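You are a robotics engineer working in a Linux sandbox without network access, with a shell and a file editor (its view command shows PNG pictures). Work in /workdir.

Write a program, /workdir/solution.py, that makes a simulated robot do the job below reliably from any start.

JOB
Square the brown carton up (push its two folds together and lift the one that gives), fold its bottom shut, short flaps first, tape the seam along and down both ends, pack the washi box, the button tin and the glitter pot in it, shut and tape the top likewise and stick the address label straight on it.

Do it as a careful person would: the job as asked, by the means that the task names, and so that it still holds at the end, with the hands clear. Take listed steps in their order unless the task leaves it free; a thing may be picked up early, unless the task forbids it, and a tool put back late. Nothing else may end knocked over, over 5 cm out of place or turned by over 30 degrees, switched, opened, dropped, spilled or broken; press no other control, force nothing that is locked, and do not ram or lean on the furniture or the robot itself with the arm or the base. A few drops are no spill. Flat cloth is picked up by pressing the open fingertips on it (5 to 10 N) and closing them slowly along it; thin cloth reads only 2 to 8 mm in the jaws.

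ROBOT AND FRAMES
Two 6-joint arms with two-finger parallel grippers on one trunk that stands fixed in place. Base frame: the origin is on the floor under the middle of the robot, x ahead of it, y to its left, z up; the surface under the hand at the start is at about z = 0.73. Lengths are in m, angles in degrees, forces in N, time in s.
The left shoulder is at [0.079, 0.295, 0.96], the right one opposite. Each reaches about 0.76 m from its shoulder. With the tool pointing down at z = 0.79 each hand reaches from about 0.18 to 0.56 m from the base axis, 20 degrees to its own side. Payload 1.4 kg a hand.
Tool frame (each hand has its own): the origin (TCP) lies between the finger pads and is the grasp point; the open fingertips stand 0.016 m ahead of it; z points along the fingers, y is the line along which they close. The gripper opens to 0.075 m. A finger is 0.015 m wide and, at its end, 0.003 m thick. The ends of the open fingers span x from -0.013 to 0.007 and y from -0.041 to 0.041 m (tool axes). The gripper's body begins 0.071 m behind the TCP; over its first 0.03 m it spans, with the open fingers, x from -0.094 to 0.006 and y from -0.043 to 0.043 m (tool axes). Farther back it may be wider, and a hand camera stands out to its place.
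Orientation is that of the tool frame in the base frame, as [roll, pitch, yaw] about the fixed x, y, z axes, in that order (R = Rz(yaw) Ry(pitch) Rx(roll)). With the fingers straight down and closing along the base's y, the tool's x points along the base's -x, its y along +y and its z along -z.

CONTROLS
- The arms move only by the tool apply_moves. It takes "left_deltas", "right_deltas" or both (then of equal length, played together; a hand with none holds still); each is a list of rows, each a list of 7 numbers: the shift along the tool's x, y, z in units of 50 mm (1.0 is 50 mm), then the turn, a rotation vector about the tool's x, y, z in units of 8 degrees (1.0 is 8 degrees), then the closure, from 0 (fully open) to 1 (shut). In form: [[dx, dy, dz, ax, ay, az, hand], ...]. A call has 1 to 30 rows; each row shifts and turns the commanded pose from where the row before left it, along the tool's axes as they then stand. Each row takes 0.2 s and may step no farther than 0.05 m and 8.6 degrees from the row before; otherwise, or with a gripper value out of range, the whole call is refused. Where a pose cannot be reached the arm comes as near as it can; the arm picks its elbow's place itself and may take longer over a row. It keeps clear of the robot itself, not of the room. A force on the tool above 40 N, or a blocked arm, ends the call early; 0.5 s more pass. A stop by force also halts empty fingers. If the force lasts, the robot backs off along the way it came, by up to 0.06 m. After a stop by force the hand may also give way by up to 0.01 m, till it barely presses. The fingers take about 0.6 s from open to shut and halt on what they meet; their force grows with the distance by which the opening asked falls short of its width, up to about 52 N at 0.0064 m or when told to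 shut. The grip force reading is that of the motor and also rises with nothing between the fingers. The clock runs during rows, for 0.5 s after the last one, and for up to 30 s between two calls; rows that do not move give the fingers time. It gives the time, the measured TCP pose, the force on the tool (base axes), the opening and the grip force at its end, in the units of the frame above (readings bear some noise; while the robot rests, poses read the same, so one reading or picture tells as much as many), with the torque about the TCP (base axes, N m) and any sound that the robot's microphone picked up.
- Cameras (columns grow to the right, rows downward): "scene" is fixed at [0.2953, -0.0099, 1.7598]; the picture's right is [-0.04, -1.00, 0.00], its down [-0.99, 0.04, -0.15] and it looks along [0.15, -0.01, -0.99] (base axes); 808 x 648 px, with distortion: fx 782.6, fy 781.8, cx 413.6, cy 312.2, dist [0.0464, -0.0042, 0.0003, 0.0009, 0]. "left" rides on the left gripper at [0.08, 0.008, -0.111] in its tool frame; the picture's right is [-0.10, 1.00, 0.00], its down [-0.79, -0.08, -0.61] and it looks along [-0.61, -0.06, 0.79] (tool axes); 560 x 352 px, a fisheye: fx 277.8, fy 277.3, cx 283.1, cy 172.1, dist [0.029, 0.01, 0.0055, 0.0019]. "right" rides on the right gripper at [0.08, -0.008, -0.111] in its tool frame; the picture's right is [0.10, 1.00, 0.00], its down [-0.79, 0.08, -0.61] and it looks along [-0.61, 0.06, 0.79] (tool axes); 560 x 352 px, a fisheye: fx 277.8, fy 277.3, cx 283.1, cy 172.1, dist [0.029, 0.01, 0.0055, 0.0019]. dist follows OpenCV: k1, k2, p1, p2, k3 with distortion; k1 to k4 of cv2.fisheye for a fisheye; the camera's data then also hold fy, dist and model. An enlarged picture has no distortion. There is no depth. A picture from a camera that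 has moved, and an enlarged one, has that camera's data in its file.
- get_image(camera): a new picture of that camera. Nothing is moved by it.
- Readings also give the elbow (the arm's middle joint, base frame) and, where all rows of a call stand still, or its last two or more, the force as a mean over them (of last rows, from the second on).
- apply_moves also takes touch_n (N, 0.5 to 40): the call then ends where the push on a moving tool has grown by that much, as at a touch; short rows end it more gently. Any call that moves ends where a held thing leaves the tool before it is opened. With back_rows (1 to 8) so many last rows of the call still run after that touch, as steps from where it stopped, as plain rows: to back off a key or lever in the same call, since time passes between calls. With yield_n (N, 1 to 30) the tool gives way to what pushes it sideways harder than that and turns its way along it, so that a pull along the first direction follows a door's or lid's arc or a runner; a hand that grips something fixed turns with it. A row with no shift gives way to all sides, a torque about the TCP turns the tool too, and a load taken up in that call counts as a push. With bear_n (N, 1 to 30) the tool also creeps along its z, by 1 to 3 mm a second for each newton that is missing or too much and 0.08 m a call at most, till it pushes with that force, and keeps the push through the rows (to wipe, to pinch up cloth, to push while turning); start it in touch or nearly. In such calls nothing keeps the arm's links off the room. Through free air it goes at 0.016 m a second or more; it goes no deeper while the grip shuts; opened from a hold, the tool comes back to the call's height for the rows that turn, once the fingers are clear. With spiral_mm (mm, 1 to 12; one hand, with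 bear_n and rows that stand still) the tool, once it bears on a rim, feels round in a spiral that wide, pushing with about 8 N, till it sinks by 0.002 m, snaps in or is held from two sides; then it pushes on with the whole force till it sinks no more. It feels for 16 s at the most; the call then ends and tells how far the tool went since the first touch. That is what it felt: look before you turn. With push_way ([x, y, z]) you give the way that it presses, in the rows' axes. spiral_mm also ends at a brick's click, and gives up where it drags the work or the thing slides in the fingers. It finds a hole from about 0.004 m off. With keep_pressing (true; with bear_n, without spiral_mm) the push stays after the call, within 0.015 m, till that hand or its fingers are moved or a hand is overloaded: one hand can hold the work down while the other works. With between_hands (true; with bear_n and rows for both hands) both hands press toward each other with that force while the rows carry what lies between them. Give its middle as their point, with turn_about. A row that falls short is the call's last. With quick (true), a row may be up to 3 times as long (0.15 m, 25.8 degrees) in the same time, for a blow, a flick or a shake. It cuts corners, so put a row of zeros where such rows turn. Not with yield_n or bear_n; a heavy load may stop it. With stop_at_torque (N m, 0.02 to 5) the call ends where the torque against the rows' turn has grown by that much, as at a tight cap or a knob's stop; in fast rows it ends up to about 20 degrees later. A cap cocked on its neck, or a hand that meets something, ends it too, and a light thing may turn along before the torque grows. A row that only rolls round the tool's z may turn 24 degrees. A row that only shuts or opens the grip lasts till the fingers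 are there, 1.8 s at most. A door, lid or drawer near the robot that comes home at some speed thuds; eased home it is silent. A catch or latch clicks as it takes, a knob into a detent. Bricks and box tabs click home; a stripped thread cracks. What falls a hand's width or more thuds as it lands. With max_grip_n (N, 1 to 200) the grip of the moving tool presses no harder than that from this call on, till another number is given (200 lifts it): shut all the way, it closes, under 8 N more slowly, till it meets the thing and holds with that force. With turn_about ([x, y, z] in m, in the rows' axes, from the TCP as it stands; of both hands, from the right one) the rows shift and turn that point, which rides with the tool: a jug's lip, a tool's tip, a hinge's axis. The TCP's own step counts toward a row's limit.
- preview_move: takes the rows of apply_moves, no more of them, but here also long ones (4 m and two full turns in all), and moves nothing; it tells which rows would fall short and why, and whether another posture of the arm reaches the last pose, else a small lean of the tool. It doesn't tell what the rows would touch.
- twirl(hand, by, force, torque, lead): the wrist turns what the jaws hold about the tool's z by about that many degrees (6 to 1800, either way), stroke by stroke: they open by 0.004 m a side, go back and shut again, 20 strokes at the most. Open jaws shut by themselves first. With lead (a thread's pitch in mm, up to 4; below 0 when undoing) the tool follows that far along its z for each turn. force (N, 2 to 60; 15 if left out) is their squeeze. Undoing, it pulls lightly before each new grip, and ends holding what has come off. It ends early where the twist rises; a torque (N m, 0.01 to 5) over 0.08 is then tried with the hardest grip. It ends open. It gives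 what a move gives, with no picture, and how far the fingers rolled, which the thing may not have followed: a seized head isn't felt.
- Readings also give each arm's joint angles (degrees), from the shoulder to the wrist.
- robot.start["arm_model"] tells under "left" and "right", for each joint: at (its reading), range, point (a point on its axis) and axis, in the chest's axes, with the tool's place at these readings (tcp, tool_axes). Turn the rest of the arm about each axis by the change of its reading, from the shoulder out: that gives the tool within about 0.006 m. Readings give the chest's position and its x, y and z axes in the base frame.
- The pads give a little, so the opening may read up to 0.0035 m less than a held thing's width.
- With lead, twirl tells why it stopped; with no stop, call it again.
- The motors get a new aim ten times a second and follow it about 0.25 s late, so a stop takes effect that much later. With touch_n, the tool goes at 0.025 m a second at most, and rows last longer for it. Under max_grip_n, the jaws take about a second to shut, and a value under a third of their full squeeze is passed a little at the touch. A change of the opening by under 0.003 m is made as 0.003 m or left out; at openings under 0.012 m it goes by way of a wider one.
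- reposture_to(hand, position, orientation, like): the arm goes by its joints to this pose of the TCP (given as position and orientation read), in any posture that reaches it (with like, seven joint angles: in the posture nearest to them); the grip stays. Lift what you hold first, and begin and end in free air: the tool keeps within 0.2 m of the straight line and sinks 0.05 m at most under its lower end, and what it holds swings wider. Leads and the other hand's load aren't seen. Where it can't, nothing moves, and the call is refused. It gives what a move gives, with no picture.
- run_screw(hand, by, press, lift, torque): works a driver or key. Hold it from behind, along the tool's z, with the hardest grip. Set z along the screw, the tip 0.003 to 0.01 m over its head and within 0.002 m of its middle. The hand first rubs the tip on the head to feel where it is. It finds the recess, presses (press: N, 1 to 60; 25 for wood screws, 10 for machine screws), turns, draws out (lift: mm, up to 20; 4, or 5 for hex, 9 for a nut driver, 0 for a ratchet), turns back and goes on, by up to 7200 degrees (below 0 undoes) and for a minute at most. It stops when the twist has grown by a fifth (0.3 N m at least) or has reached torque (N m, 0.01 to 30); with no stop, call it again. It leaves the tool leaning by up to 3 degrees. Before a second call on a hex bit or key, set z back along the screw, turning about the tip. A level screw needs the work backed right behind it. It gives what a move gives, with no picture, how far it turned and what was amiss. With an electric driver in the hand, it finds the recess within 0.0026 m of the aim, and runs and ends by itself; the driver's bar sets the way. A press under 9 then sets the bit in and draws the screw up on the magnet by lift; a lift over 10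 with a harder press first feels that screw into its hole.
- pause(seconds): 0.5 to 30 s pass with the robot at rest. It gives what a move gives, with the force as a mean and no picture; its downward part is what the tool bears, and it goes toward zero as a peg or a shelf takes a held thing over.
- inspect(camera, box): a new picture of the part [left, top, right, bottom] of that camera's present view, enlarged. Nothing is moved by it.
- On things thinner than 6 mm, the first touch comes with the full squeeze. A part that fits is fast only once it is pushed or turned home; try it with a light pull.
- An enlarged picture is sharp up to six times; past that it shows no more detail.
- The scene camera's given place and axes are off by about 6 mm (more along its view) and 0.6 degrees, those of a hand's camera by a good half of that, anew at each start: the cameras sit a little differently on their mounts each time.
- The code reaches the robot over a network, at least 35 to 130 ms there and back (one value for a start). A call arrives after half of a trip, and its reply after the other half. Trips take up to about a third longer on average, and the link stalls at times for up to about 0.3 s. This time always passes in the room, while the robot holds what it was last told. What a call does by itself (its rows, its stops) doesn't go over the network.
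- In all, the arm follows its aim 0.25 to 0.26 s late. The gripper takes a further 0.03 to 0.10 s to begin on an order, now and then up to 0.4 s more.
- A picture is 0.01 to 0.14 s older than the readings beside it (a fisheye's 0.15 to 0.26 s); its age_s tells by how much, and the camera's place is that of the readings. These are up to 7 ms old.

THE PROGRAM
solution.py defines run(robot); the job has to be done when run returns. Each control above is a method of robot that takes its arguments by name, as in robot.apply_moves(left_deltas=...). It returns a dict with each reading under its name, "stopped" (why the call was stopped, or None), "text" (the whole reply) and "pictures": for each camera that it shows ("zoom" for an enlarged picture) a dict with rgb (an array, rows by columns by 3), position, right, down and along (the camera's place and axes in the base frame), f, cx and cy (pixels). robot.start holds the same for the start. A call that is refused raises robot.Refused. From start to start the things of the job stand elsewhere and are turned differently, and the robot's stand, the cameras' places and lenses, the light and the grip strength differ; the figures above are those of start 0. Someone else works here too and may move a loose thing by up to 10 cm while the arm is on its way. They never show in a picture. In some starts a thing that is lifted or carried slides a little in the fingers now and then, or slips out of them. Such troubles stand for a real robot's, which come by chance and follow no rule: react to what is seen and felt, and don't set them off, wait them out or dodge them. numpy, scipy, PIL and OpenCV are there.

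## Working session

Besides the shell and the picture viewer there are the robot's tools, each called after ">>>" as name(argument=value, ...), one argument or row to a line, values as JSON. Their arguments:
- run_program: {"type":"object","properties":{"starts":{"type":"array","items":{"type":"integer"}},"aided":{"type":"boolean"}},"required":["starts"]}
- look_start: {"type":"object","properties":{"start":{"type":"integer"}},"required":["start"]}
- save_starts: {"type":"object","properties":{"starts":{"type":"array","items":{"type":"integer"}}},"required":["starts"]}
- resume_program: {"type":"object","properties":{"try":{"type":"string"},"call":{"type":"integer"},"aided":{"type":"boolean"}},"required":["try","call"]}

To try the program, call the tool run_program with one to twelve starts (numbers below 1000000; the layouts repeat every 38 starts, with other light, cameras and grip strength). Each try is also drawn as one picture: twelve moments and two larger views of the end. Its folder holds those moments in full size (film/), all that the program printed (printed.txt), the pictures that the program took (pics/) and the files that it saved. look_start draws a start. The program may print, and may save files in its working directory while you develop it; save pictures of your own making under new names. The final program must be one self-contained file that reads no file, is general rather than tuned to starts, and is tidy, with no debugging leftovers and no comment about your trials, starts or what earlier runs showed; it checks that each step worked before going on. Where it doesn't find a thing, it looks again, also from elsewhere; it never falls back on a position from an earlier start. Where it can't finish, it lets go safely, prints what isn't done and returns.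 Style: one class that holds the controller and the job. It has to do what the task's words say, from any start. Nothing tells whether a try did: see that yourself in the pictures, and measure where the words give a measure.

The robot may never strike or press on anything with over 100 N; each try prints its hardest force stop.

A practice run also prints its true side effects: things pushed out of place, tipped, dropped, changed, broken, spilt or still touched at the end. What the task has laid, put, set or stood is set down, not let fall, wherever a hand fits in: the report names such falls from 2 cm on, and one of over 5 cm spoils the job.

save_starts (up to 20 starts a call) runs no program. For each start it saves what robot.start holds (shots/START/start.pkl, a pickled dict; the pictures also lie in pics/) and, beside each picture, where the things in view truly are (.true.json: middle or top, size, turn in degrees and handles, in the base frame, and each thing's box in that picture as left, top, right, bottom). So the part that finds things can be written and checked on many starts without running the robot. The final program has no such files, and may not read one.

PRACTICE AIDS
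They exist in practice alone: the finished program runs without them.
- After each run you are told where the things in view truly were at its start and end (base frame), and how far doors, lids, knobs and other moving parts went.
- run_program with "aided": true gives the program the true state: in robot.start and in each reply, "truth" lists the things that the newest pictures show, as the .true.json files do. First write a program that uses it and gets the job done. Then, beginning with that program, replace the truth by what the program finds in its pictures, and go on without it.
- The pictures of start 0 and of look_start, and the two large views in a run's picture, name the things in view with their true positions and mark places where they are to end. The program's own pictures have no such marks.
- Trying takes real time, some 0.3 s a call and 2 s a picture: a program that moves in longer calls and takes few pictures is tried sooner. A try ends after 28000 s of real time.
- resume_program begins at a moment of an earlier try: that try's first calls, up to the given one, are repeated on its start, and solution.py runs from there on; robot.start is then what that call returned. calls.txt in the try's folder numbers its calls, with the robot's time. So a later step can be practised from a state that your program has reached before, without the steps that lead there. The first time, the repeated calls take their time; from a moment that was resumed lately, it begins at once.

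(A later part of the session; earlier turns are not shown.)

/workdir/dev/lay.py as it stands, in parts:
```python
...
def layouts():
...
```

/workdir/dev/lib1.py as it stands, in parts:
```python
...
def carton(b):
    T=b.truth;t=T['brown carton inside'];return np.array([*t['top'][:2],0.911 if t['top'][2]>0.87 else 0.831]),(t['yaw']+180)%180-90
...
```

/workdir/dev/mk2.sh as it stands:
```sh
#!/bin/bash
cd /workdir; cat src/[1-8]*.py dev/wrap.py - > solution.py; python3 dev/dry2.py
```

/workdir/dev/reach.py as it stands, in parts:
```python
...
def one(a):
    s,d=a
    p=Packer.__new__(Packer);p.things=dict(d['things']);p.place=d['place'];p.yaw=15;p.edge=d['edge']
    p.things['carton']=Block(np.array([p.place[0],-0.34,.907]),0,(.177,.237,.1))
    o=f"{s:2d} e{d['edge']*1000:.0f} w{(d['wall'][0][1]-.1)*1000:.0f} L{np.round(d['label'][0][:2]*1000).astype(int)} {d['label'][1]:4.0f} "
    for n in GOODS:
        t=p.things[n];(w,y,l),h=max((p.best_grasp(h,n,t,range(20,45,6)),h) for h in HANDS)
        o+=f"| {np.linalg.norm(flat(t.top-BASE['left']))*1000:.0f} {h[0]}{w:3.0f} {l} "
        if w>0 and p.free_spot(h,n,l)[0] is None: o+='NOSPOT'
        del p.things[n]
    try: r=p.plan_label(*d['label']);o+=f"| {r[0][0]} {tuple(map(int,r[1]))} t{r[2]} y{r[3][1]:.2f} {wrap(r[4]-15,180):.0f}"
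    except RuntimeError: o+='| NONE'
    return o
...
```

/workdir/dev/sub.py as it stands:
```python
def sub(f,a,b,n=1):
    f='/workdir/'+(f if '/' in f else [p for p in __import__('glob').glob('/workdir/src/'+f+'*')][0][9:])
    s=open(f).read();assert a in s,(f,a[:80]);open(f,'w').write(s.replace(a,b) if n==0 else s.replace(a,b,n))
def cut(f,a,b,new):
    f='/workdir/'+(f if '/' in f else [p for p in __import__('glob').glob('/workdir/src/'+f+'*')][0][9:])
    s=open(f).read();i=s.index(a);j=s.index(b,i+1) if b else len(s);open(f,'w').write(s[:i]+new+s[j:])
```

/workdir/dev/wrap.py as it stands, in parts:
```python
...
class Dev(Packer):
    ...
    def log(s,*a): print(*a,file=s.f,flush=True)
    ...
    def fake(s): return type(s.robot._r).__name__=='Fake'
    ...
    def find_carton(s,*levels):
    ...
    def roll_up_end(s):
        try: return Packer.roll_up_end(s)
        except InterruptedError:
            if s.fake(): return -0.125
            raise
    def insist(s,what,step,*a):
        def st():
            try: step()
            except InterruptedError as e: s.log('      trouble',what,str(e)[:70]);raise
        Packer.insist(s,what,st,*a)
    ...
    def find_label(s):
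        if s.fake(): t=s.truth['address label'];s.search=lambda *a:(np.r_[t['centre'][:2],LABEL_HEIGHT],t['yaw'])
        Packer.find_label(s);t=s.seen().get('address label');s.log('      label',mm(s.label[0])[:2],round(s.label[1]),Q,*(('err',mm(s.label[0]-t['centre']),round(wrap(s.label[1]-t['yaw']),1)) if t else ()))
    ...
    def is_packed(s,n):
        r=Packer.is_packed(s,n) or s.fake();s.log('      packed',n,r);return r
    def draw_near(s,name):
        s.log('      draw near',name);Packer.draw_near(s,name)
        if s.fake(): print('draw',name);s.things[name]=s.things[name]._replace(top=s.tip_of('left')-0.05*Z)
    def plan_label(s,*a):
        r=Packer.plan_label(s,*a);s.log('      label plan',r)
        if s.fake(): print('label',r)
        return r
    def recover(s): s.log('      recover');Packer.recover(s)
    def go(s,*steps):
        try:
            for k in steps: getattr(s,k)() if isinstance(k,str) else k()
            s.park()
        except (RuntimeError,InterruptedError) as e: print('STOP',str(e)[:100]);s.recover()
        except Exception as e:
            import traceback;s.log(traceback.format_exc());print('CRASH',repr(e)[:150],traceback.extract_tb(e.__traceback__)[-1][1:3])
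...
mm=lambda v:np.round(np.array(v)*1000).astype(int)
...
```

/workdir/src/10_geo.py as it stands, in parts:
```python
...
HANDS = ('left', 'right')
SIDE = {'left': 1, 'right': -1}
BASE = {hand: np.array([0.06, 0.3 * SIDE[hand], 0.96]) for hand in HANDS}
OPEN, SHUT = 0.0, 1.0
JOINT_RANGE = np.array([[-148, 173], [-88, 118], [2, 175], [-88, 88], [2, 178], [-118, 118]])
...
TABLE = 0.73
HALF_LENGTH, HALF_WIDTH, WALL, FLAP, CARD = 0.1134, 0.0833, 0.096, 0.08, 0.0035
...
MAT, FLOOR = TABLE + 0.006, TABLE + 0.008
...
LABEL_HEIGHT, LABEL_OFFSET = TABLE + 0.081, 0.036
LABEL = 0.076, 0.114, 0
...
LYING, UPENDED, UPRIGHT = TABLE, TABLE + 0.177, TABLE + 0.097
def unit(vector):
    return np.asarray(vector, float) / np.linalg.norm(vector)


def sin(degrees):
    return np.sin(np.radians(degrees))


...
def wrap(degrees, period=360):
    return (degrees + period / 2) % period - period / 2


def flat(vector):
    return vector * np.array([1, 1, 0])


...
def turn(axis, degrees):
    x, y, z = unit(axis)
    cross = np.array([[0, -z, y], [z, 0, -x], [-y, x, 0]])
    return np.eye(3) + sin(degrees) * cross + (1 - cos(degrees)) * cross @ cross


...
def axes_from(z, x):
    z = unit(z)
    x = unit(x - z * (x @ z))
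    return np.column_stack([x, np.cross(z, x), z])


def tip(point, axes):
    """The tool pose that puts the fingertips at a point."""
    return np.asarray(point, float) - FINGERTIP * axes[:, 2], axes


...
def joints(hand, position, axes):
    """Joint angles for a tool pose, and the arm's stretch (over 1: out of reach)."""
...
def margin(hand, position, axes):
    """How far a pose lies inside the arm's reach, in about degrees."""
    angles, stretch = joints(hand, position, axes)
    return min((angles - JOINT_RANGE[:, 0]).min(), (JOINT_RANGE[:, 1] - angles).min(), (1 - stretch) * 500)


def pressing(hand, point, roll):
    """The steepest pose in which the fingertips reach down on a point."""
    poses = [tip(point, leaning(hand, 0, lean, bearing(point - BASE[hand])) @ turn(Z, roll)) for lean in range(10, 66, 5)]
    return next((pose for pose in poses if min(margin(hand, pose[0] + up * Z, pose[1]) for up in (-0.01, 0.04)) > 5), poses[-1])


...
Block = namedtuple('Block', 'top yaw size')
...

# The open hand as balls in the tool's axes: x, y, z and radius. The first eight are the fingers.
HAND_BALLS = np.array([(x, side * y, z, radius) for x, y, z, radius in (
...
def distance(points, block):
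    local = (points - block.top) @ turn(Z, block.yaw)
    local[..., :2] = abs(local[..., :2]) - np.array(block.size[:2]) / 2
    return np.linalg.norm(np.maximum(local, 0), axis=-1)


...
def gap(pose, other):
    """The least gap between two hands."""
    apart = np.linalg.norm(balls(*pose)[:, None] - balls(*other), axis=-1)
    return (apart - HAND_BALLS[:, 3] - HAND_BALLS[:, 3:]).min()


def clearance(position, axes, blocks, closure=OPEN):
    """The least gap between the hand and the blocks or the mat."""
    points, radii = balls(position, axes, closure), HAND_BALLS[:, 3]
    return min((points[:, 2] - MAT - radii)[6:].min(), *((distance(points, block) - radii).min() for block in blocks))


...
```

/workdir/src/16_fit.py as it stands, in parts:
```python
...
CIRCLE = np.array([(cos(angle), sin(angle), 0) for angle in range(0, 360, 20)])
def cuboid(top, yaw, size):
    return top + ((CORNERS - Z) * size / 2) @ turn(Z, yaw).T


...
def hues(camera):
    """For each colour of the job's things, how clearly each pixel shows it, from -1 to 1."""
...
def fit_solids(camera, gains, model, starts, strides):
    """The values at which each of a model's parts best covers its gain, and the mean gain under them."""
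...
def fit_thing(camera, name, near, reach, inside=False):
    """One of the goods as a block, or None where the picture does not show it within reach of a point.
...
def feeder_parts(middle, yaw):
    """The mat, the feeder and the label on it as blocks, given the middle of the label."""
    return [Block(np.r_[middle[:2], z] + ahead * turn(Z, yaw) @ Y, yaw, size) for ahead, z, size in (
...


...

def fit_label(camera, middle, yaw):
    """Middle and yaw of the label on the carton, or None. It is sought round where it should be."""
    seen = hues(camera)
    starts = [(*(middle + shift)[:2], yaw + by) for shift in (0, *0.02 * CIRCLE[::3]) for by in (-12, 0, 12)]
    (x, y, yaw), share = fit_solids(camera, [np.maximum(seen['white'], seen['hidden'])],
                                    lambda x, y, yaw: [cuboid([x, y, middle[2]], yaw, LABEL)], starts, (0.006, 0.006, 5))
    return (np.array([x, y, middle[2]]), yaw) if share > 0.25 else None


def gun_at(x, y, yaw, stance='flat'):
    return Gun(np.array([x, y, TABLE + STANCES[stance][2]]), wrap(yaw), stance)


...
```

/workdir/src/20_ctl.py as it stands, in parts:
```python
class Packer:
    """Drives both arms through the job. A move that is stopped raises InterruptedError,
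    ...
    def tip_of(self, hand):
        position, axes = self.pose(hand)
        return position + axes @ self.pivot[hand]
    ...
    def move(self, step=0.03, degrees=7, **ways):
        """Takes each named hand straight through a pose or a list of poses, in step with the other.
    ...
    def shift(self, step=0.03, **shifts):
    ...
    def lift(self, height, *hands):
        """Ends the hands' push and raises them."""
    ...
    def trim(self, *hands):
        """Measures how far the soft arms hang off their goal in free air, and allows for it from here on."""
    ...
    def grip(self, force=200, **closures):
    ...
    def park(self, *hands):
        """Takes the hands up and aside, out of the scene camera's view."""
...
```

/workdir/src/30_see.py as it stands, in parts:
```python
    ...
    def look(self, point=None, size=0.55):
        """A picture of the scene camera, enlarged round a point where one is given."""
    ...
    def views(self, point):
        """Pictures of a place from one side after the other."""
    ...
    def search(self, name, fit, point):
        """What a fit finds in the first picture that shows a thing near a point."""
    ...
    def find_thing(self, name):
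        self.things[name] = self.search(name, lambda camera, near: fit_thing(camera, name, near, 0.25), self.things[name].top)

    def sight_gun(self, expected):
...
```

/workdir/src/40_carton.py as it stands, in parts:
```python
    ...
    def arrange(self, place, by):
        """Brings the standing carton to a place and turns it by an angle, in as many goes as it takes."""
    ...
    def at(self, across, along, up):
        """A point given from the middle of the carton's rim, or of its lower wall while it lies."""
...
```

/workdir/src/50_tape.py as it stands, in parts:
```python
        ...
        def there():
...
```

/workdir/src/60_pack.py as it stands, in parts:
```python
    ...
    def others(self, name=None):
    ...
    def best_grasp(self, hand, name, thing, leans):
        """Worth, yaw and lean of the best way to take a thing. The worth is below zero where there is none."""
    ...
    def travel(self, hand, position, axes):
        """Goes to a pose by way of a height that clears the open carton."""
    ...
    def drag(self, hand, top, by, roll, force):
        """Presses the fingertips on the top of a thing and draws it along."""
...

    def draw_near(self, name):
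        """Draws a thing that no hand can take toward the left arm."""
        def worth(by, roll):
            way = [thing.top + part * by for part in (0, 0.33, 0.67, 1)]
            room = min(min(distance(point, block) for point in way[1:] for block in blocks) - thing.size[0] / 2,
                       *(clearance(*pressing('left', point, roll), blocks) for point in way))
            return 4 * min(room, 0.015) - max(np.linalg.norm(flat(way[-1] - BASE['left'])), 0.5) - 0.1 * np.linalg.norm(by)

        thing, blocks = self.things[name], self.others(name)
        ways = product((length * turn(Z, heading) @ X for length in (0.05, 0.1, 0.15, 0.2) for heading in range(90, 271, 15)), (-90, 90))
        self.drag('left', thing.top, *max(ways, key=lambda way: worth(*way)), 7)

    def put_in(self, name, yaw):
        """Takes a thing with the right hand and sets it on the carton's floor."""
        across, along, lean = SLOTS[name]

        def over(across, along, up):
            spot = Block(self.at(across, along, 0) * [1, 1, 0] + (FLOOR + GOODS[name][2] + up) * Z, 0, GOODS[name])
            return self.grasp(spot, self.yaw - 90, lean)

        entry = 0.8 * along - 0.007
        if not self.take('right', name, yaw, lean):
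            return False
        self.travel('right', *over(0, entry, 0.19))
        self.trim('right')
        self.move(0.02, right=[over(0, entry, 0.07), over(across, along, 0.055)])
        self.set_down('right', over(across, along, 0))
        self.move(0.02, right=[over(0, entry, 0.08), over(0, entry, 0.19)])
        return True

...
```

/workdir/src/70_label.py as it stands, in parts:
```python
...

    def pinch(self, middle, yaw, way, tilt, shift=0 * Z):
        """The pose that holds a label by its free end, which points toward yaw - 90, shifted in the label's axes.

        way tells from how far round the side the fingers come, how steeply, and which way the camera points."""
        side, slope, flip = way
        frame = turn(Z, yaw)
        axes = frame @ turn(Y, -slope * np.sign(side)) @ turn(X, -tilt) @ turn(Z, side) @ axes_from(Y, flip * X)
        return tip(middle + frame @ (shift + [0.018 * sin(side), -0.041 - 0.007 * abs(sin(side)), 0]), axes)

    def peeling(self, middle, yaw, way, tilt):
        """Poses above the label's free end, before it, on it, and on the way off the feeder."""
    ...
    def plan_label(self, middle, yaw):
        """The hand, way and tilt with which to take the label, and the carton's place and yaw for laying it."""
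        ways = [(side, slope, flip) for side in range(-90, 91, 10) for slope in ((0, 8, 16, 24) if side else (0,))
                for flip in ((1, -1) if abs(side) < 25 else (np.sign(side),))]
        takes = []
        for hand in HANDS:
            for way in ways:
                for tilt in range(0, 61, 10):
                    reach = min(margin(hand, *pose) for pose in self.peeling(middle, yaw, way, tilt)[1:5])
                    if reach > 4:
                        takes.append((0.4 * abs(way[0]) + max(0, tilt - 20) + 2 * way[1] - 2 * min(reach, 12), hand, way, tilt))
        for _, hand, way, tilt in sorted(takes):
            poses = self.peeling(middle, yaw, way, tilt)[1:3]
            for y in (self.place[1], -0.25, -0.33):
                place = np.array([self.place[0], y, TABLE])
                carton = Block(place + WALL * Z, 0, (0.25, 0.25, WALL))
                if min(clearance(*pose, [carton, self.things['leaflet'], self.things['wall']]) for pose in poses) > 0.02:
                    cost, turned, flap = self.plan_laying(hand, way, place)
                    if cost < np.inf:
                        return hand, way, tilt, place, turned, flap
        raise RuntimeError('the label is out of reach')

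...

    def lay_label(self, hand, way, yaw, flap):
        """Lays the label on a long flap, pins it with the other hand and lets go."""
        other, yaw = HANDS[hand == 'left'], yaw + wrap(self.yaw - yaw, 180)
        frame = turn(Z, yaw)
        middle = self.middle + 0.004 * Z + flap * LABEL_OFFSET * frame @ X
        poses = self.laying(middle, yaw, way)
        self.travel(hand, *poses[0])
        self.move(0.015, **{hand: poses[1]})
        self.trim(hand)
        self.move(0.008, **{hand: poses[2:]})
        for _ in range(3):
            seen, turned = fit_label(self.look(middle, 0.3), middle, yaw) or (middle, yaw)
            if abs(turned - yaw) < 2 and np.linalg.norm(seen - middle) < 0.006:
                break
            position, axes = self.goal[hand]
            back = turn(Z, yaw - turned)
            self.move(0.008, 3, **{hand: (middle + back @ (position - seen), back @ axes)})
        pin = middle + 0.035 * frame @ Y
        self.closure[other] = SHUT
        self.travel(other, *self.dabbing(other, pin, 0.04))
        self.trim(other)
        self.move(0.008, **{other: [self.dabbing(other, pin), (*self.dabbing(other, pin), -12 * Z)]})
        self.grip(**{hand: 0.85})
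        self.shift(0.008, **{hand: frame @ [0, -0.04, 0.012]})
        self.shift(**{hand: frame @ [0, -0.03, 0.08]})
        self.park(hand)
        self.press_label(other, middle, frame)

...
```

```bash
cd /workdir && export OMP_NUM_THREADS=1 && cat > tmp/e.py <<'E'
exec(open('dev/sub.py').read())
sub('70',"""        ways = [(side, slope, flip) for side in range(-90, 91, 10) for slope in ((0, 8, 16, 24) if side else (0,))
                for flip""","""        ways = [(side, 0, flip) for side in range(-60, 61, 10)
                for flip""")
sub('70',"range(0, 61, 10)","range(0, 41, 10)")
E
python3 tmp/e.py; cat > tmp/t.py <<'E'
exec(open('/workdir/dev/lay.py').read())
from multiprocessing import Pool
def one(a):
    s,d=a
    p=Packer.__new__(Packer);p.things={k:d['things'][k] for k in('wall','leaflet','feeder')};p.place=d['place'];p.yaw=15;p.edge=d['edge']
    m,y=d['label'];c=m+.026*turn(Z,y)@Y;o=f"{s:2d} {y:4.0f} "
    for yy in(35,45,55,65,140,155):
        m2=c-.026*turn(Z,yy)@Y;p.things['feeder']=Block(m2+0.014*turn(Z,yy)@Y,yy,(0.12,0.142,0.075))
        try: r=p.plan_label(m2,yy);o+=f"| {yy}: {r[0][0]}{int(r[1][0])} t{r[2]} y{r[3][1]:.2f} {wrap(r[4],180):.0f}"
        except RuntimeError: o+=f'| {yy}: -'
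    return o
print('\n'.join(Pool(2).map(one,[a for a in layouts() if a[0] in(1,3,4,21,23,24,27,28,30,33,34,35)])))
E
python3 tmp/t.py; grep -h "label plan" runs/*/log.txt | sed 's/np.[a-z0-9]*//g; s/array.*//' | sort | uniq -c;  grep -l "peel_labe" runs/*/log.txt | tr '\n' ' '
```

```text
 1   68 | 35: r-10 t30 y-0.15 -15| 45: r-40 t30 y-0.15 15| 55: r-30 t40 y-0.15 0| 65: r-40 t40 y-0.15 15| 140: -| 155: -
 3  135 | 35: -| 45: -| 55: -| 65: -| 140: -| 155: -
 4   81 | 35: -| 45: -| 55: -| 65: -| 140: l30 t40 y-0.21 15| 155: l20 t40 y-0.21 15
21  113 | 35: -| 45: -| 55: -| 65: -| 140: l20 t30 y-0.21 15| 155: l0 t30 y-0.21 15
23  120 | 35: -| 45: -| 55: -| 65: -| 140: -| 155: -
24   60 | 35: -| 45: -| 55: -| 65: -| 140: -| 155: -
27  110 | 35: -| 45: -| 55: -| 65: -| 140: -| 155: -
28   74 | 35: -| 45: -| 55: -| 65: -| 140: -| 155: -
30  111 | 35: r-20 t40 y-0.15 -15| 45: -| 55: -| 65: -| 140: -| 155: -
33  120 | 35: -| 45: -| 55: -| 65: -| 140: l40 t40 y-0.15 15| 155: l30 t40 y-0.15 15
34   90 | 35: -| 45: -| 55: -| 65: -| 140: -| 155: -
35   94 | 35: -| 45: -| 55: -| 65: -| 140: -| 155: -
      2       label plan ('left', (0, 0, -1), 10, 
      1       label plan ('left', (0, 0, 1), 20, 
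      1       label plan ('left', (30, 0, (1)), 20, 
runs/085_start0/log.txt runs/085_start22/log.txt runs/087_start26/log.txt runs/087_start31/log.txt 
```

```bash
cd /workdir && export OMP_NUM_THREADS=1 && cat > tmp/t.py <<'E'
exec(open('/workdir/dev/lay.py').read())
for s,d in layouts():
    if s not in(3,4,23,24,27,28,30,33,34,35): continue
    p=Packer.__new__(Packer);m,y=d['label'];print(s,np.round(m[:2]*1000),y)
    for h,sg in(('left',1),('right',-1)):
        for flip in(sg,-sg):
            o=f'  {h[0]}{flip:+d}'
            for side in(30,45,60,75,90):
                r=[(t,min(margin(h,*q) for q in p.peeling(m,y,(sg*side,0,flip),t)[1:4])) for t in range(0,61,10)]
                ok=[t for t,v in r if v>3];q=p.peeling(m,y,(sg*side,0,flip),20)[2];a,st=joints(h,*q)
                lim=np.r_[np.minimum(a-JOINT_RANGE[:,0],JOINT_RANGE[:,1]-a),(1-st)*500]
                o+=f' {side}:'+(f't{min(ok)}' if ok else '-')+(f'(j{lim.argmin()+1} {lim.min():.0f})' if lim.min()<3 else '')
            if 't' in o or flip==sg: print(o)
E
python3 tmp/t.py
```

```text
3 [539.  91.] 135.0
  l+1 30:-(j7 -89) 45:t40(j7 1) 60:t0 75:t0 90:-(j4 -1)
  r-1 30:-(j7 -362) 45:-(j7 -356) 60:-(j7 -341) 75:-(j7 -319) 90:-(j7 -291)
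4 [474.  78.] 81.0
  l+1 30:-(j7 -192) 45:-(j7 -172) 60:-(j7 -145) 75:-(j7 -115) 90:-(j7 -85)
  r-1 30:-(j7 -195) 45:-(j7 -145) 60:-(j7 -52) 75:t0 90:t0
  r+1 30:-(j7 -127) 45:-(j7 -73) 60:-(j6 -45) 75:t0(j6 -9) 90:t0
23 [570.  70.] 120.0
  l+1 30:-(j7 -184) 45:-(j7 -128) 60:t60(j7 -23) 75:t0 90:t0
  l-1 30:-(j7 -114) 45:-(j7 -56) 60:-(j6 -61) 75:t0(j6 -6) 90:-(j4 1)
  r-1 30:-(j7 -364) 45:-(j7 -349) 60:-(j7 -328) 75:-(j7 -300) 90:-(j7 -269)
24 [497. 155.] 60.0
  l+1 30:-(j7 -212) 45:-(j7 -210) 60:-(j7 -201) 75:-(j7 -184) 90:-(j7 -161)
  r-1 30:-(j7 -128) 45:-(j7 -27) 60:t0 75:t0 90:t0
  r+1 30:-(j7 -48) 45:t0(j6 -32) 60:t0(j6 -6) 75:t0 90:t0
27 [521.  69.] 110.0
  l+1 30:-(j7 -171) 45:-(j7 -129) 60:t60(j7 -66) 75:t20 90:t0
  r-1 30:-(j7 -308) 45:-(j7 -285) 60:-(j7 -257) 75:-(j7 -223) 90:-(j7 -193)
28 [464. 156.] 74.0
  l+1 30:-(j7 -173) 45:-(j7 -163) 60:-(j7 -145) 75:-(j7 -122) 90:-(j7 -95)
  r-1 30:-(j7 -183) 45:-(j7 -94) 60:t50 75:t0 90:t0
  r+1 30:-(j7 -108) 45:-(j6 -48) 60:t0(j6 -20) 75:t0(j6 1) 90:t0
30 [436. 217.] 111.0
  l+1 30:-(j7 -86) 45:-(j7 -60) 60:t60(j4 -45) 75:t60(j4 -32) 90:-(j5 -0)
  l-1 30:-(j4 -48) 45:t60(j4 -47) 60:t50(j4 -22) 75:t50(j4 -8) 90:-(j4 -19)
  r-1 30:-(j7 -323) 45:-(j7 -290) 60:-(j7 -248) 75:-(j7 -152) 90:-(j7 -47)
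  r+1 30:-(j7 -264) 45:-(j7 -223) 60:-(j7 -177) 75:-(j7 -78) 90:t0
33 [498. 177.] 120.0
  l+1 30:-(j7 -119) 45:t60(j7 -81) 60:t50(j7 -30) 75:t20 90:t0
  r-1 30:-(j7 -364) 45:-(j7 -342) 60:-(j7 -313) 75:-(j7 -279) 90:-(j7 -249)
34 [413. 150.] 90.0
  l+1 30:-(j7 -105) 45:-(j7 -84) 60:-(j7 -59) 75:-(j4 -52) 90:-(j4 -63)
  r-1 30:-(j7 -204) 45:-(j7 -152) 60:-(j7 -54) 75:t0 90:t0
  r+1 30:-(j7 -135) 45:-(j7 -79) 60:-(j6 -50) 75:t0(j6 -7) 90:t0
35 [470. 194.] 94.0
  l+1 30:-(j7 -150) 45:-(j7 -131) 60:-(j7 -106) 75:-(j7 -77) 90:-(j4 -65)
  r-1 30:-(j7 -287) 45:-(j7 -240) 60:-(j7 -157) 75:-(j7 -42) 90:t60(j7 -2)
  r+1 30:-(j7 -219) 45:-(j7 -168) 60:-(j7 -82) 75:t0(j6 -12) 90:t0
```

```bash
cd /workdir && export OMP_NUM_THREADS=1 && sed -n 1,40p dev/caps.py | cut -c1-220 | head -24; cat > tmp/t.py <<'E'
exec(open('/workdir/dev/lay.py').read())
p=Packer.__new__(Packer)
for h,side,flip in(('right',-90,-1),('right',-75,-1),('right',-60,-1),('left',60,1),('left',75,1),('left',90,1)):
  for slope in(0,6,12):
    o=f'{h[0]} {side} s{slope:2d}'
    for x,y in((.42,-.33),(.47,-.21),(.47,-.33),(.47,-.4),(.51,-.33)):
        R=[]
        for yaw in range(0,360,5):
            mid=np.array([x,y,UPRIGHT])+np.sign(side)*LABEL_OFFSET*turn(Z,yaw)@X
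            P=[p.pinch(mid,yaw,(side,slope,flip),t,b*Y+u*Z) for b,u,t in((0.02,0.11,15),(.012,.04,20),(0,0.009,33))]
            R.append((min(margin(h,*q) for q in P),yaw))
        m,yw=max(R);o+=f' | {x},{y}: {m:3.0f} @{yw:3d}'
    print(o)
E
python3 tmp/t.py
```

```text
import glob
exec(open('/workdir/src/10_geo.py').read())
np.set_printoptions(precision=3,suppress=True,linewidth=200)
def seg(a,b,r,n=8): return [(a+(b-a)*k/n,r) for k in range(n+1)]
def hand_pts(p,R,g=1):
    w=0.0375*(1-g);S=[]
    for m in(1,-1):
        t=np.array([0,m*(w+0.002),0.012])
        S+=seg(t,np.array([0,m*(w+0.012),-0.06]),0.008,4)+seg(t,np.array([-0.086,m*(w+0.012),-0.064]),0.008,6)
        S+=seg(np.array([-0.008,m*0.03,-0.085]),np.array([-0.08,m*0.03,-0.085]),0.016,3)
    S+=seg(np.array([-0.044,0,-0.1]),np.array([-0.044,0,-0.166]),0.04,2)+seg(np.array([0,0,-0.125]),np.array([0.07,0,-0.12]),0.008,4)+[(np.array([0.088,0,-0.12]),0.02)]
    return [(p+R@c,r) for c,r in S]
def arm_pts(h,p,R,g=1):
    q=np.radians(joints(h,p,R)[0]);m=1 if h=='right' else -1;A=turn(Z,np.degrees(m*q[0]));S=np.array([0.06,-0.3*m,0.96])
    j2=S+A@[0.02,0,0];el=j2+A@[0.264*np.sin(q[1]),0,0.264*np.cos(q[1])];e=q[1]+q[2]-0.24018
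    j4=el+A@[0.25224*np.sin(e),0,0.25224*np.cos(e)];j5=p-0.1664*R[:,2]-0.044*R[:,0]
    return seg(j2,el,0.045)+seg(el,j4,0.042)+seg(j4,j5,0.042,2)+hand_pts(p,R,g)
def grasp_R(beta,rev): return turn(Y,-beta)@(turn(Z,180) if rev else np.eye(3))@DOWN
def gun_tool(roller,s,phi,beta=20,rev=1,ug=0.035,tilt=0):
    u=-cos(phi)*Z-sin(phi)*s;v=-cos(phi)*s+sin(phi)*Z;G=turn(s,tilt)@np.column_stack([u,v,np.cross(u,v)])
    return roller+G@(np.array([ug,0,0])-ROLLER),G@grasp_R(beta,rev)
def gun_pts(p,R,beta=20,rev=1,ug=0.035):
    G=R@grasp_R(beta,rev).T;o=p-G@[ug,0,0]
    S=seg(np.array([-0.05,0,0]),np.array([0.06,0,0]),0.02,5)+[(np.array([0.126+0.03*np.cos(k),0.027+0.03*np.sin(k),0]),0.03) for k in np.arange(8)*np.pi/4]+seg(np.array([0.17,0,0]),ROLLER,0.024,3)
r -90 s 0 | 0.42,-0.33:  -9 @ 40 | 0.47,-0.21:   3 @ 60 | 0.47,-0.33:   3 @ 45 | 0.47,-0.4:   4 @ 35 | 0.51,-0.33:   6 @ 45
r -90 s 6 | 0.42,-0.33:  12 @ 30 | 0.47,-0.21:  15 @ 50 | 0.47,-0.33:  16 @ 30 | 0.47,-0.4:  15 @ 20 | 0.51,-0.33:  17 @ 30
r -90 s12 | 0.42,-0.33:  20 @ 25 | 0.47,-0.21:  25 @ 40 | 0.47,-0.33:  25 @ 25 | 0.47,-0.4:  27 @ 15 | 0.51,-0.33:  29 @ 25
r -75 s 0 | 0.42,-0.33:  11 @ 15 | 0.47,-0.21:  15 @ 35 | 0.47,-0.33:  13 @ 20 | 0.47,-0.4:  15 @ 10 | 0.51,-0.33:  17 @ 20
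r -75 s 6 | 0.42,-0.33:  19 @ 10 | 0.47,-0.21:  23 @ 30 | 0.47,-0.33:  24 @ 10 | 0.47,-0.4:  23 @  0 | 0.51,-0.33:  24 @ 10
r -75 s12 | 0.42,-0.33:  22 @ 10 | 0.47,-0.21:  29 @ 25 | 0.47,-0.33:  28 @ 10 | 0.47,-0.4:  30 @  0 | 0.51,-0.33:  32 @ 10
r -60 s 0 | 0.42,-0.33:  14 @  0 | 0.47,-0.21:  22 @ 15 | 0.47,-0.33:  21 @  0 | 0.47,-0.4:  22 @350 | 0.51,-0.33:  25 @  0
r -60 s 6 | 0.42,-0.33:  17 @  0 | 0.47,-0.21:  25 @ 15 | 0.47,-0.33:  24 @355 | 0.47,-0.4:  26 @345 | 0.51,-0.33:  32 @355
r -60 s12 | 0.42,-0.33:  21 @  0 | 0.47,-0.21:  28 @ 15 | 0.47,-0.33:  28 @355 | 0.47,-0.4:  29 @345 | 0.51,-0.33:  34 @355
l 60 s 0 | 0.42,-0.33:  47 @125 | 0.47,-0.21:  43 @130 | 0.47,-0.33:  45 @135 | 0.47,-0.4:  37 @160 | 0.51,-0.33:  43 @145
l 60 s 6 | 0.42,-0.33:  48 @125 | 0.47,-0.21:  48 @135 | 0.47,-0.33:  45 @135 | 0.47,-0.4:  30 @160 | 0.51,-0.33:  42 @145
l 60 s12 | 0.42,-0.33:  46 @130 | 0.47,-0.21:  50 @135 | 0.47,-0.33:  43 @140 | 0.47,-0.4:  20 @160 | 0.51,-0.33:  39 @150
l 75 s 0 | 0.42,-0.33:  45 @110 | 0.47,-0.21:  36 @115 | 0.47,-0.33:  45 @120 | 0.47,-0.4:  42 @145 | 0.51,-0.33:  44 @130
l 75 s 6 | 0.42,-0.33:  47 @115 | 0.47,-0.21:  43 @120 | 0.47,-0.33:  45 @125 | 0.47,-0.4:  38 @150 | 0.51,-0.33:  43 @135
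l 75 s12 | 0.42,-0.33:  50 @115 | 0.47,-0.21:  50 @125 | 0.47,-0.33:  46 @125 | 0.47,-0.4:  31 @150 | 0.51,-0.33:  43 @135
l 90 s 0 | 0.42,-0.33:  38 @100 | 0.47,-0.21:  32 @ 95 | 0.47,-0.33:  38 @110 | 0.47,-0.4:  38 @140 | 0.51,-0.33:  38 @120
l 90 s 6 | 0.42,-0.33:  43 @100 | 0.47,-0.21:  39 @100 | 0.47,-0.33:  43 @115 | 0.47,-0.4:  40 @140 | 0.51,-0.33:  44 @125
l 90 s12 | 0.42,-0.33:  49 @105 | 0.47,-0.21:  46 @105 | 0.47,-0.33:  47 @115 | 0.47,-0.4:  35 @135 | 0.51,-0.33:  45 @125
```

```bash
cd /workdir && export OMP_NUM_THREADS=1 && cat > tmp/e.py <<'E'
exec(open('dev/sub.py').read())
cut('70',"    def pinch(","    def lay_label(",'''    def pinch(self, middle, yaw, way, tilt, shift):
        """The pose that holds a label by its free end, which points toward yaw - 90, shifted in the label's axes."""
        frame = turn(Z, yaw)
        axes = frame @ turn(Y, -way.slope * np.sign(way.side)) @ turn(X, -tilt) @ turn(Z, way.side) @ axes_from(Y, way.flip * X)
        return tip(middle + frame @ (shift + [0.018 * sin(way.side), -0.041 - 0.007 * abs(sin(way.side)), 0]), axes)

    def peeling(self, way):
        """Poses above the label's free end, before it, on it, and on the way off the feeder."""
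        back = -0.04 * turn(Z, 0.7 * way.side) @ Y
        return [self.pinch(*self.label, way, way.tilt, shift) for shift in (
            back + 0.09 * Z, back, 0 * Z, 0.02 * Z - 0.004 * Y, 0.05 * Z - 0.012 * Y, 0.1 * Z - 0.02 * Y)]

    def laying(self, middle, yaw, way):
        """Poses that lower the drooping label till its far half lies flat."""
        way = way._replace(slope=6 * (abs(way.side) > 45))
        return [self.pinch(middle, yaw, way, tilt, back * Y + up * Z) for back, up, tilt in (
            (0.02, 0.11, 15), (0.018, 0.06, 15), (0.012, 0.04, 20), (0.005, 0.022, 28), (0, 0.009, 33))]

    def plan_laying(self, way, place):
        """Cost, yaw and side of the seam of the best way to lay the label on the carton at a place, and the pinning hand's roll."""
        other, choices = HANDS[way.hand == 'left'], [(np.inf,)]
        for yaw, flap in product(self.yaw + np.arange(0, 360, 10), (np.sign(way.side),) if abs(way.side) > 25 else (1, -1)):
            middle = np.r_[place[:2], UPRIGHT] + flap * LABEL_OFFSET * turn(Z, yaw) @ X
            poses = self.laying(middle, yaw, way)
            reach = min(margin(way.hand, *pose) for pose in poses[::2])
            if reach > 9 and SIDE[way.hand] * poses[-1][1][1, 2] < -0.3 and clearance(*poses[-1], self.others('carton')) > 0.02:
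                room, roll = max((gap(poses[-1], pressing(other, middle + 0.035 * turn(Z, yaw) @ Y, roll)), roll) for roll in (-70, 0, 70))
                if room > 0.01:
                    choices.append((abs(wrap(yaw - self.yaw, 180)) / 10 - min(reach, 25) / 2, yaw, flap, roll))
        return min(choices)

    def plan_label(self):
        """The way in which to pinch the label, the carton's place meanwhile, and how to lay the label there."""
        takes = []
        for way in map(Pinch._make, product(HANDS, range(-100, 101, 10), (0, 8, 16), range(0, 41, 10), (1, -1))):
            if abs(way.side) < 25 or way.flip == np.sign(way.side):
                reach = min(margin(way.hand, *pose) for pose in self.peeling(way)[1:4])
                if reach > 3:
                    takes.append((0.4 * abs(way.side) + abs(way.tilt - 18) + 2 * way.slope - 2 * min(reach, 12), way))
        for (_, way), y in product(sorted(takes), (self.place[1], -0.25, -0.32, -0.38)):
            place = np.array([self.place[0], y, TABLE])
            blocks = Block(place + WALL * Z, 0, (0.3, 0.3, WALL)), self.things['leaflet'], self.things['wall']
            if min(clearance(*pose, blocks) for pose in self.peeling(way)[1:3]) > 0.015:
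                cost, *laying = self.plan_laying(way, place)
                if laying:
                    return way, place, laying
        raise RuntimeError('the label is out of reach')

    def peel_label(self, way):
        poses = self.peeling(way)
        self.closure[way.hand] = 0.47
        self.travel(way.hand, *poses[0])
        self.move(0.02, **{way.hand: poses[1]})
        self.trim(way.hand)
        self.trim(way.hand)
        self.move(0.008, **{way.hand: poses[2]})
        self.grip(**{way.hand: SHUT})
        self.move(0.008, **{way.hand: poses[3:]})

''')
cut('70',"    def lay_label(",None,'''    def lay_label(self, way, yaw, flap, roll):
        """Lays the label on a long flap, straightens it, pins it with the other hand and lets go."""
        hand, other, yaw = way.hand, HANDS[way.hand == 'left'], yaw + wrap(self.yaw - yaw, 180)
        frame = turn(Z, yaw)
        middle = self.middle + 0.004 * Z + flap * LABEL_OFFSET * frame @ X
        poses = self.laying(middle, yaw, way)
        self.travel(hand, *poses[0])
        self.move(0.015, **{hand: poses[1]})
        self.trim(hand)
        self.move(0.008, **{hand: poses[2:]})
        for _ in range(3):
            seen, turned = fit_label(self.look(middle, 0.3), [middle], yaw) or (middle, yaw)
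            if abs(turned - yaw) < 2 and np.linalg.norm(seen - middle) < 0.006:
                break
            position, axes = self.goal[hand]
            back = turn(Z, yaw - turned)
            self.move(0.008, 3, **{hand: (middle + back @ (position - seen), back @ axes)})
        position, axes = pressing(other, middle + 0.035 * frame @ Y, roll)
        self.closure[other] = SHUT
        self.travel(other, position + 0.04 * Z, axes)
        self.trim(other)
        self.move(0.008, **{other: [(position, axes), (position, axes, -12 * Z)]})
        self.grip(**{hand: 0.85})
        self.shift(0.008, **{hand: frame @ turn(Z, way.side / 2) @ [0, -0.04, 0.012]})
        self.shift(**{hand: frame @ turn(Z, way.side) @ [0, -0.03, 0.08]})
        self.park(hand)
        self.press_label(other, middle, frame, roll)

    def press_label(self, hand, middle, frame, roll):
        """Dabs the label down all over, from its pinned end on."""
        self.lift(0.014, hand)
        dabs = []
        for row, along in enumerate(np.linspace(0.046, -0.046, 6)):
            for across in np.array([-0.024, 0, 0.024]) * (-1) ** row:
                position, axes = pressing(hand, middle + frame @ [across, along, 0], roll)
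                dabs += [(position + up * Z, axes, -force * Z) for up, force in ((0.014, 0), (0, 12), (0, 12), (0.014, 0))]
        self.move(0.012, **{hand: dabs})
        self.lift(0.08, hand)

    def labelled(self):
        """Whether the label lies on the carton. It is an error where it lies askew."""
        self.find_carton()
        for camera in self.views(self.middle):
            seen = fit_label(camera, [self.at(flap * LABEL_OFFSET, 0, 0.004) for flap in (1, -1)], self.yaw)
            if seen and abs(seen[1] - self.yaw) > 8:
                print('The label lies askew.')
            if seen:
                return True
        return False

    def stick_label(self):
        def attempt():
            self.find_label()
            way, place, (yaw, *laying) = self.plan_label()
            for spot in (self.place, place):
                self.arrange(spot, wrap(yaw - self.yaw, 180))
            self.find_label()
            self.peel_label(way)
            self.lay_label(way, yaw, *laying)

        self.insist('sticking the label on', attempt, self.labelled, 3)
''')
sub('70','"""Whether the label lies on the carton. It is an error where it lies askew."""','"""Whether the label lies on the carton."""')
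sub('10',"# The open hand as balls","""# How the label is pinched: from how far round its side, with what slope across and tilt along it, and the camera's side.
Pinch = namedtuple('Pinch', 'hand side slope tilt flip')

# The open hand as balls""")
cut('16',"def fit_label(","def gun_at(",'''def fit_label(camera, places, yaw):
    """Middle and yaw of the label on the carton, or None. It is sought round the places where it should be."""
    seen, height = hues(camera), places[0][2]
    starts = [(*(place + shift)[:2], yaw + by) for place in places for shift in (0, *0.02 * CIRCLE[::3]) for by in (-12, 0, 12)]
    (x, y, yaw), share = fit_solids(camera, [np.maximum(seen['white'], seen['hidden'])],
                                    lambda x, y, yaw: [cuboid([x, y, height], yaw, LABEL)], starts, (0.006, 0.006, 5))
    return (np.array([x, y, height]), yaw) if share > 0.25 else None


''')
cut('60',"    def draw_near(","    def put_in(",'''    def draw_near(self, name):
        """Draws a thing that no hand can take toward the left arm, or first aside where something is in the way."""
        def legs(aside):
            inward = flat(BASE['left'] - thing.top - aside)
            return [leg for leg in (aside, unit(inward) * max(np.linalg.norm(inward) - 0.47, 0.04)) if leg.any()]

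        def worth(aside, roll):
            corners = np.cumsum([thing.top, *legs(aside)], axis=0)
            way = np.linspace(corners[:-1], corners[1:], 5)[1:].reshape(-1, 3)
            room = min(min(distance(way - thing.size[2] * Z, block).min() for block in blocks) - thing.size[0] / 2,
                       *(clearance(*pressing('left', point, roll), blocks, SHUT) for point in (thing.top, *way)))
            return 10 * min(room, 0.012) + min(*(distance(way[-1], block) for block in blocks), 0.1) - 0.2 * np.linalg.norm(aside)

        thing, blocks = self.things[name], self.others(name)
        asides = [0 * X] + [length * turn(Z, heading) @ X for length in (0.08, 0.13, 0.18) for heading in range(60, 301, 15)]
        aside, roll = max(product(asides, (-90, 90)), key=lambda way: worth(*way))
        self.things[name] = self.resting(thing, thing.top + legs(aside)[0])
        self.drag('left', thing.top, self.things[name].top - thing.top, roll, 9)

''')
sub('30','''        self.things[name] = self.search(name, lambda camera, near: fit_thing(camera, name, near, 0.25), self.things[name].top)
''','''        seen = self.search(name, lambda camera, near: fit_thing(camera, name, near, 0.25), self.things[name].top)
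        self.things[name] = self.resting(seen, seen.top)

    def resting(self, thing, place):
        """A thing as it stands at a place, on the mat or on the table."""
        on_mat = distance(flat(place), feeder_parts(*self.label)[0]) == 0
        return thing._replace(top=np.r_[place[:2], (MAT if on_mat else TABLE) + thing.size[2]])
''')
sub('60','''            except InterruptedError:
                self.recover()
            if not self.is_packed(name):''','''            except InterruptedError:
                self.recover()
                self.find_carton()
            if not self.is_packed(name):''')
sub('dev/wrap.py',"s.things[name]=s.things[name]._replace(top=s.tip_of('left')-0.05*Z)","print(mm(s.things[name].top))")
sub('dev/wrap.py',"s.log('      label plan',r)\n        if s.fake(): print('label',r)","t=(r[0][0],*map(int,r[0][1:]),mm(r[1])[:2],np.round(r[2]));s.log('      label plan',*t)\n        if s.fake(): print('label',*t)")
sub('dev/reach.py',"try: r=p.plan_label(*d['label']);o+=f\"| {r[0][0]} {tuple(map(int,r[1]))} t{r[2]} y{r[3][1]:.2f} {wrap(r[4]-15,180):.0f}\"","try: r=p.plan_label();o+=f'| {tuple(r[0])} y{r[1][1]:.2f} {wrap(r[2][0],180):.0f} {r[2][2]}'")
sub('dev/reach.py',"p.edge=d['edge']\n","p.edge=d['edge'];p.label=d['label'];p.drag=lambda *a:0\n")
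sub('dev/reach.py',"        o+=f\"| {np.linalg.norm(flat(t.top-BASE['left']))*1000:.0f} {h[0]}{w:3.0f} {l} \"\n","""        for _ in range(4):
            if w>0: break
            p.draw_near(n);o+=str(np.round((p.things[n].top-t.top)[:2]*1000).astype(int));t=p.things[n];(w,y,l),h=max((p.best_grasp(h,n,t,range(20,45,6)),h) for h in HANDS)
        o+=f"{h[0]}{w:.0f} "
""")
sub('dev/reach.py',"""o=f"{s:2d} e{d['edge']*1000:.0f} w{(d['wall'][0][1]-.1)*1000:.0f} L{np.round(d['label'][0][:2]*1000).astype(int)} {d['label'][1]:4.0f} \"""","""o=f"{s:2d} \"""")
E
python3 tmp/e.py; time python3 dev/reach.py | tr -d "',"
```

```text
 0 l8 l14 l17 | (left 0 0 20 -1) y-0.15 35 70
 1 l13 l12 l17 | (right -40 0 20 -1) y-0.25 -5 -70
 2 r12 l15 l17 | (left 0 0 20 -1) y-0.25 25 70
 3 [-57  57][-126  -34][-40   4][-40   4]l-18 l6 l17 | (left 100 16 20 1) y-0.25 -65 70
 4 [ 90 156][-238   33]l3 r6 l16 | (right -80 0 20 -1) y-0.38 15 0
 5 r13 r15 l17 | (left 0 0 20 -1) y-0.25 25 70
 6 l8 r13 l17 | (right -10 0 20 -1) y-0.25 -35 -70
 7 r8 r14 r16 | (right 0 0 20 -1) y-0.32 -55 -70
 8 l13 l15 l17 | (left 0 0 20 -1) y-0.15 35 70
 9 l13 l14 l17 | (left 0 0 20 -1) y-0.17 35 70
10 l8 l13 l9 | (left -30 0 20 -1) y-0.15 55 70
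11 l8 r13 l17 | (right -20 0 20 -1) y-0.15 -15 -70
12 l13 l14 l17 | (left 0 0 20 1) y-0.21 15 70
13 r13 l14 l17 | (left 0 0 20 -1) y-0.25 25 70
14 r12 l14 l17 | (left 0 0 20 -1) y-0.25 25 70
15 r12 l15 l17 | (left 0 0 20 -1) y-0.25 25 70
16 l13 l14 l17 | (left 10 0 20 -1) y-0.15 25 70
17 r13 l14 l17 | (left 0 0 20 -1) y-0.15 35 70
18 l13 l14 l17 | (left 0 0 20 1) y-0.17 15 70
19 l13 l14 l17 | (left 10 0 20 1) y-0.21 15 70
20 l13 l14 l17 | (left 0 0 20 1) y-0.19 15 70
21 l13 r13 l17 | (left 50 0 30 1) y-0.21 15 70
22 l13 l13 l16 | (left 0 0 20 -1) y-0.15 35 70
23 [ 0 80][-216   15][-40   3][-77 -21]l-16 [ 90 156][-254   19]l17 l13 | (left 100 8 20 1) y-0.21 -75 70
24 [ -90 -156][-150  115]r17 l12 l13 | (right -60 0 20 -1) y-0.32 5 0
25 l13 l14 l17 | (left 0 0 20 -1) y-0.15 35 70
26 l13 l11 l17 | (left 30 0 20 1) y-0.15 15 70
27 [ 0 80][-77  21][-106   11][-40   4]l-3 l3 l14 | (left 70 8 40 1) y-0.21 -5 70
28 [ 47 174][-57  57][-119   -6]l3 l12 l17 | (right -70 0 20 -1) y-0.32 5 0
29 l13 l14 l17 | (left 20 0 20 1) y-0.18 15 70
30 [-65 113][-80   0]l17 l13 l17 | NONE
31 l13 l14 l17 | (left 20 0 20 1) y-0.21 15 70
32 l13 l13 l17 | (left 30 0 20 1) y-0.17 15 70
33 [ 65 113][-212  -28]l1 l6 l17 | (left 70 0 40 1) y-0.15 -5 70
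34 [ 65 113][-151    9]l12 l13 l17 | (right -80 0 20 -1) y-0.32 15 0
35 [ 34 126][-176   -9]l3 l12 l17 | (right -90 8 30 -1) y-0.25 45 0
36 r12 l14 l17 | (left 10 0 20 -1) y-0.15 25 70
37 l8 l14 l17 | (left -10 0 20 -1) y-0.15 35 70
real	1m41.905s
user	3m7.402s
sys	0m0.139s
```

```bash
cd /workdir && ls && wc -l src/*.py dev/*.py && cat dev/mk2.sh && cat tmp/full.py
```

```text
__pycache__
data
dev
pics
runs
shots
solution.py
src
src_ctx9
start0
tmp
   218 src/10_geo.py
    63 src/15_vis.py
   280 src/16_fit.py
   130 src/20_ctl.py
   133 src/30_see.py
   275 src/40_carton.py
   192 src/50_tape.py
   179 src/60_pack.py
   123 src/70_label.py
   130 src/80_job.py
    10 dev/aik.py
    21 dev/bc.py
    19 dev/bg.py
    31 dev/bt.py
    27 dev/cam.py
    31 dev/caps.py
    23 dev/dry.py
    50 dev/dry2.py
    66 dev/ds.py
    22 dev/geo.py
    72 dev/kin.py
    17 dev/lay.py
    14 dev/lib0.py
   215 dev/lib1.py
    21 dev/mont.py
    19 dev/reach.py
    14 dev/roll.py
     6 dev/sub.py
   181 dev/wrap.py
   165 dev/wrap_ctx9.py
  2747 total
#!/bin/bash
cd /workdir; cat src/[1-8]*.py dev/wrap.py - > solution.py; python3 dev/dry2.py
def run(robot):
    b=Dev(robot);b.work()
```

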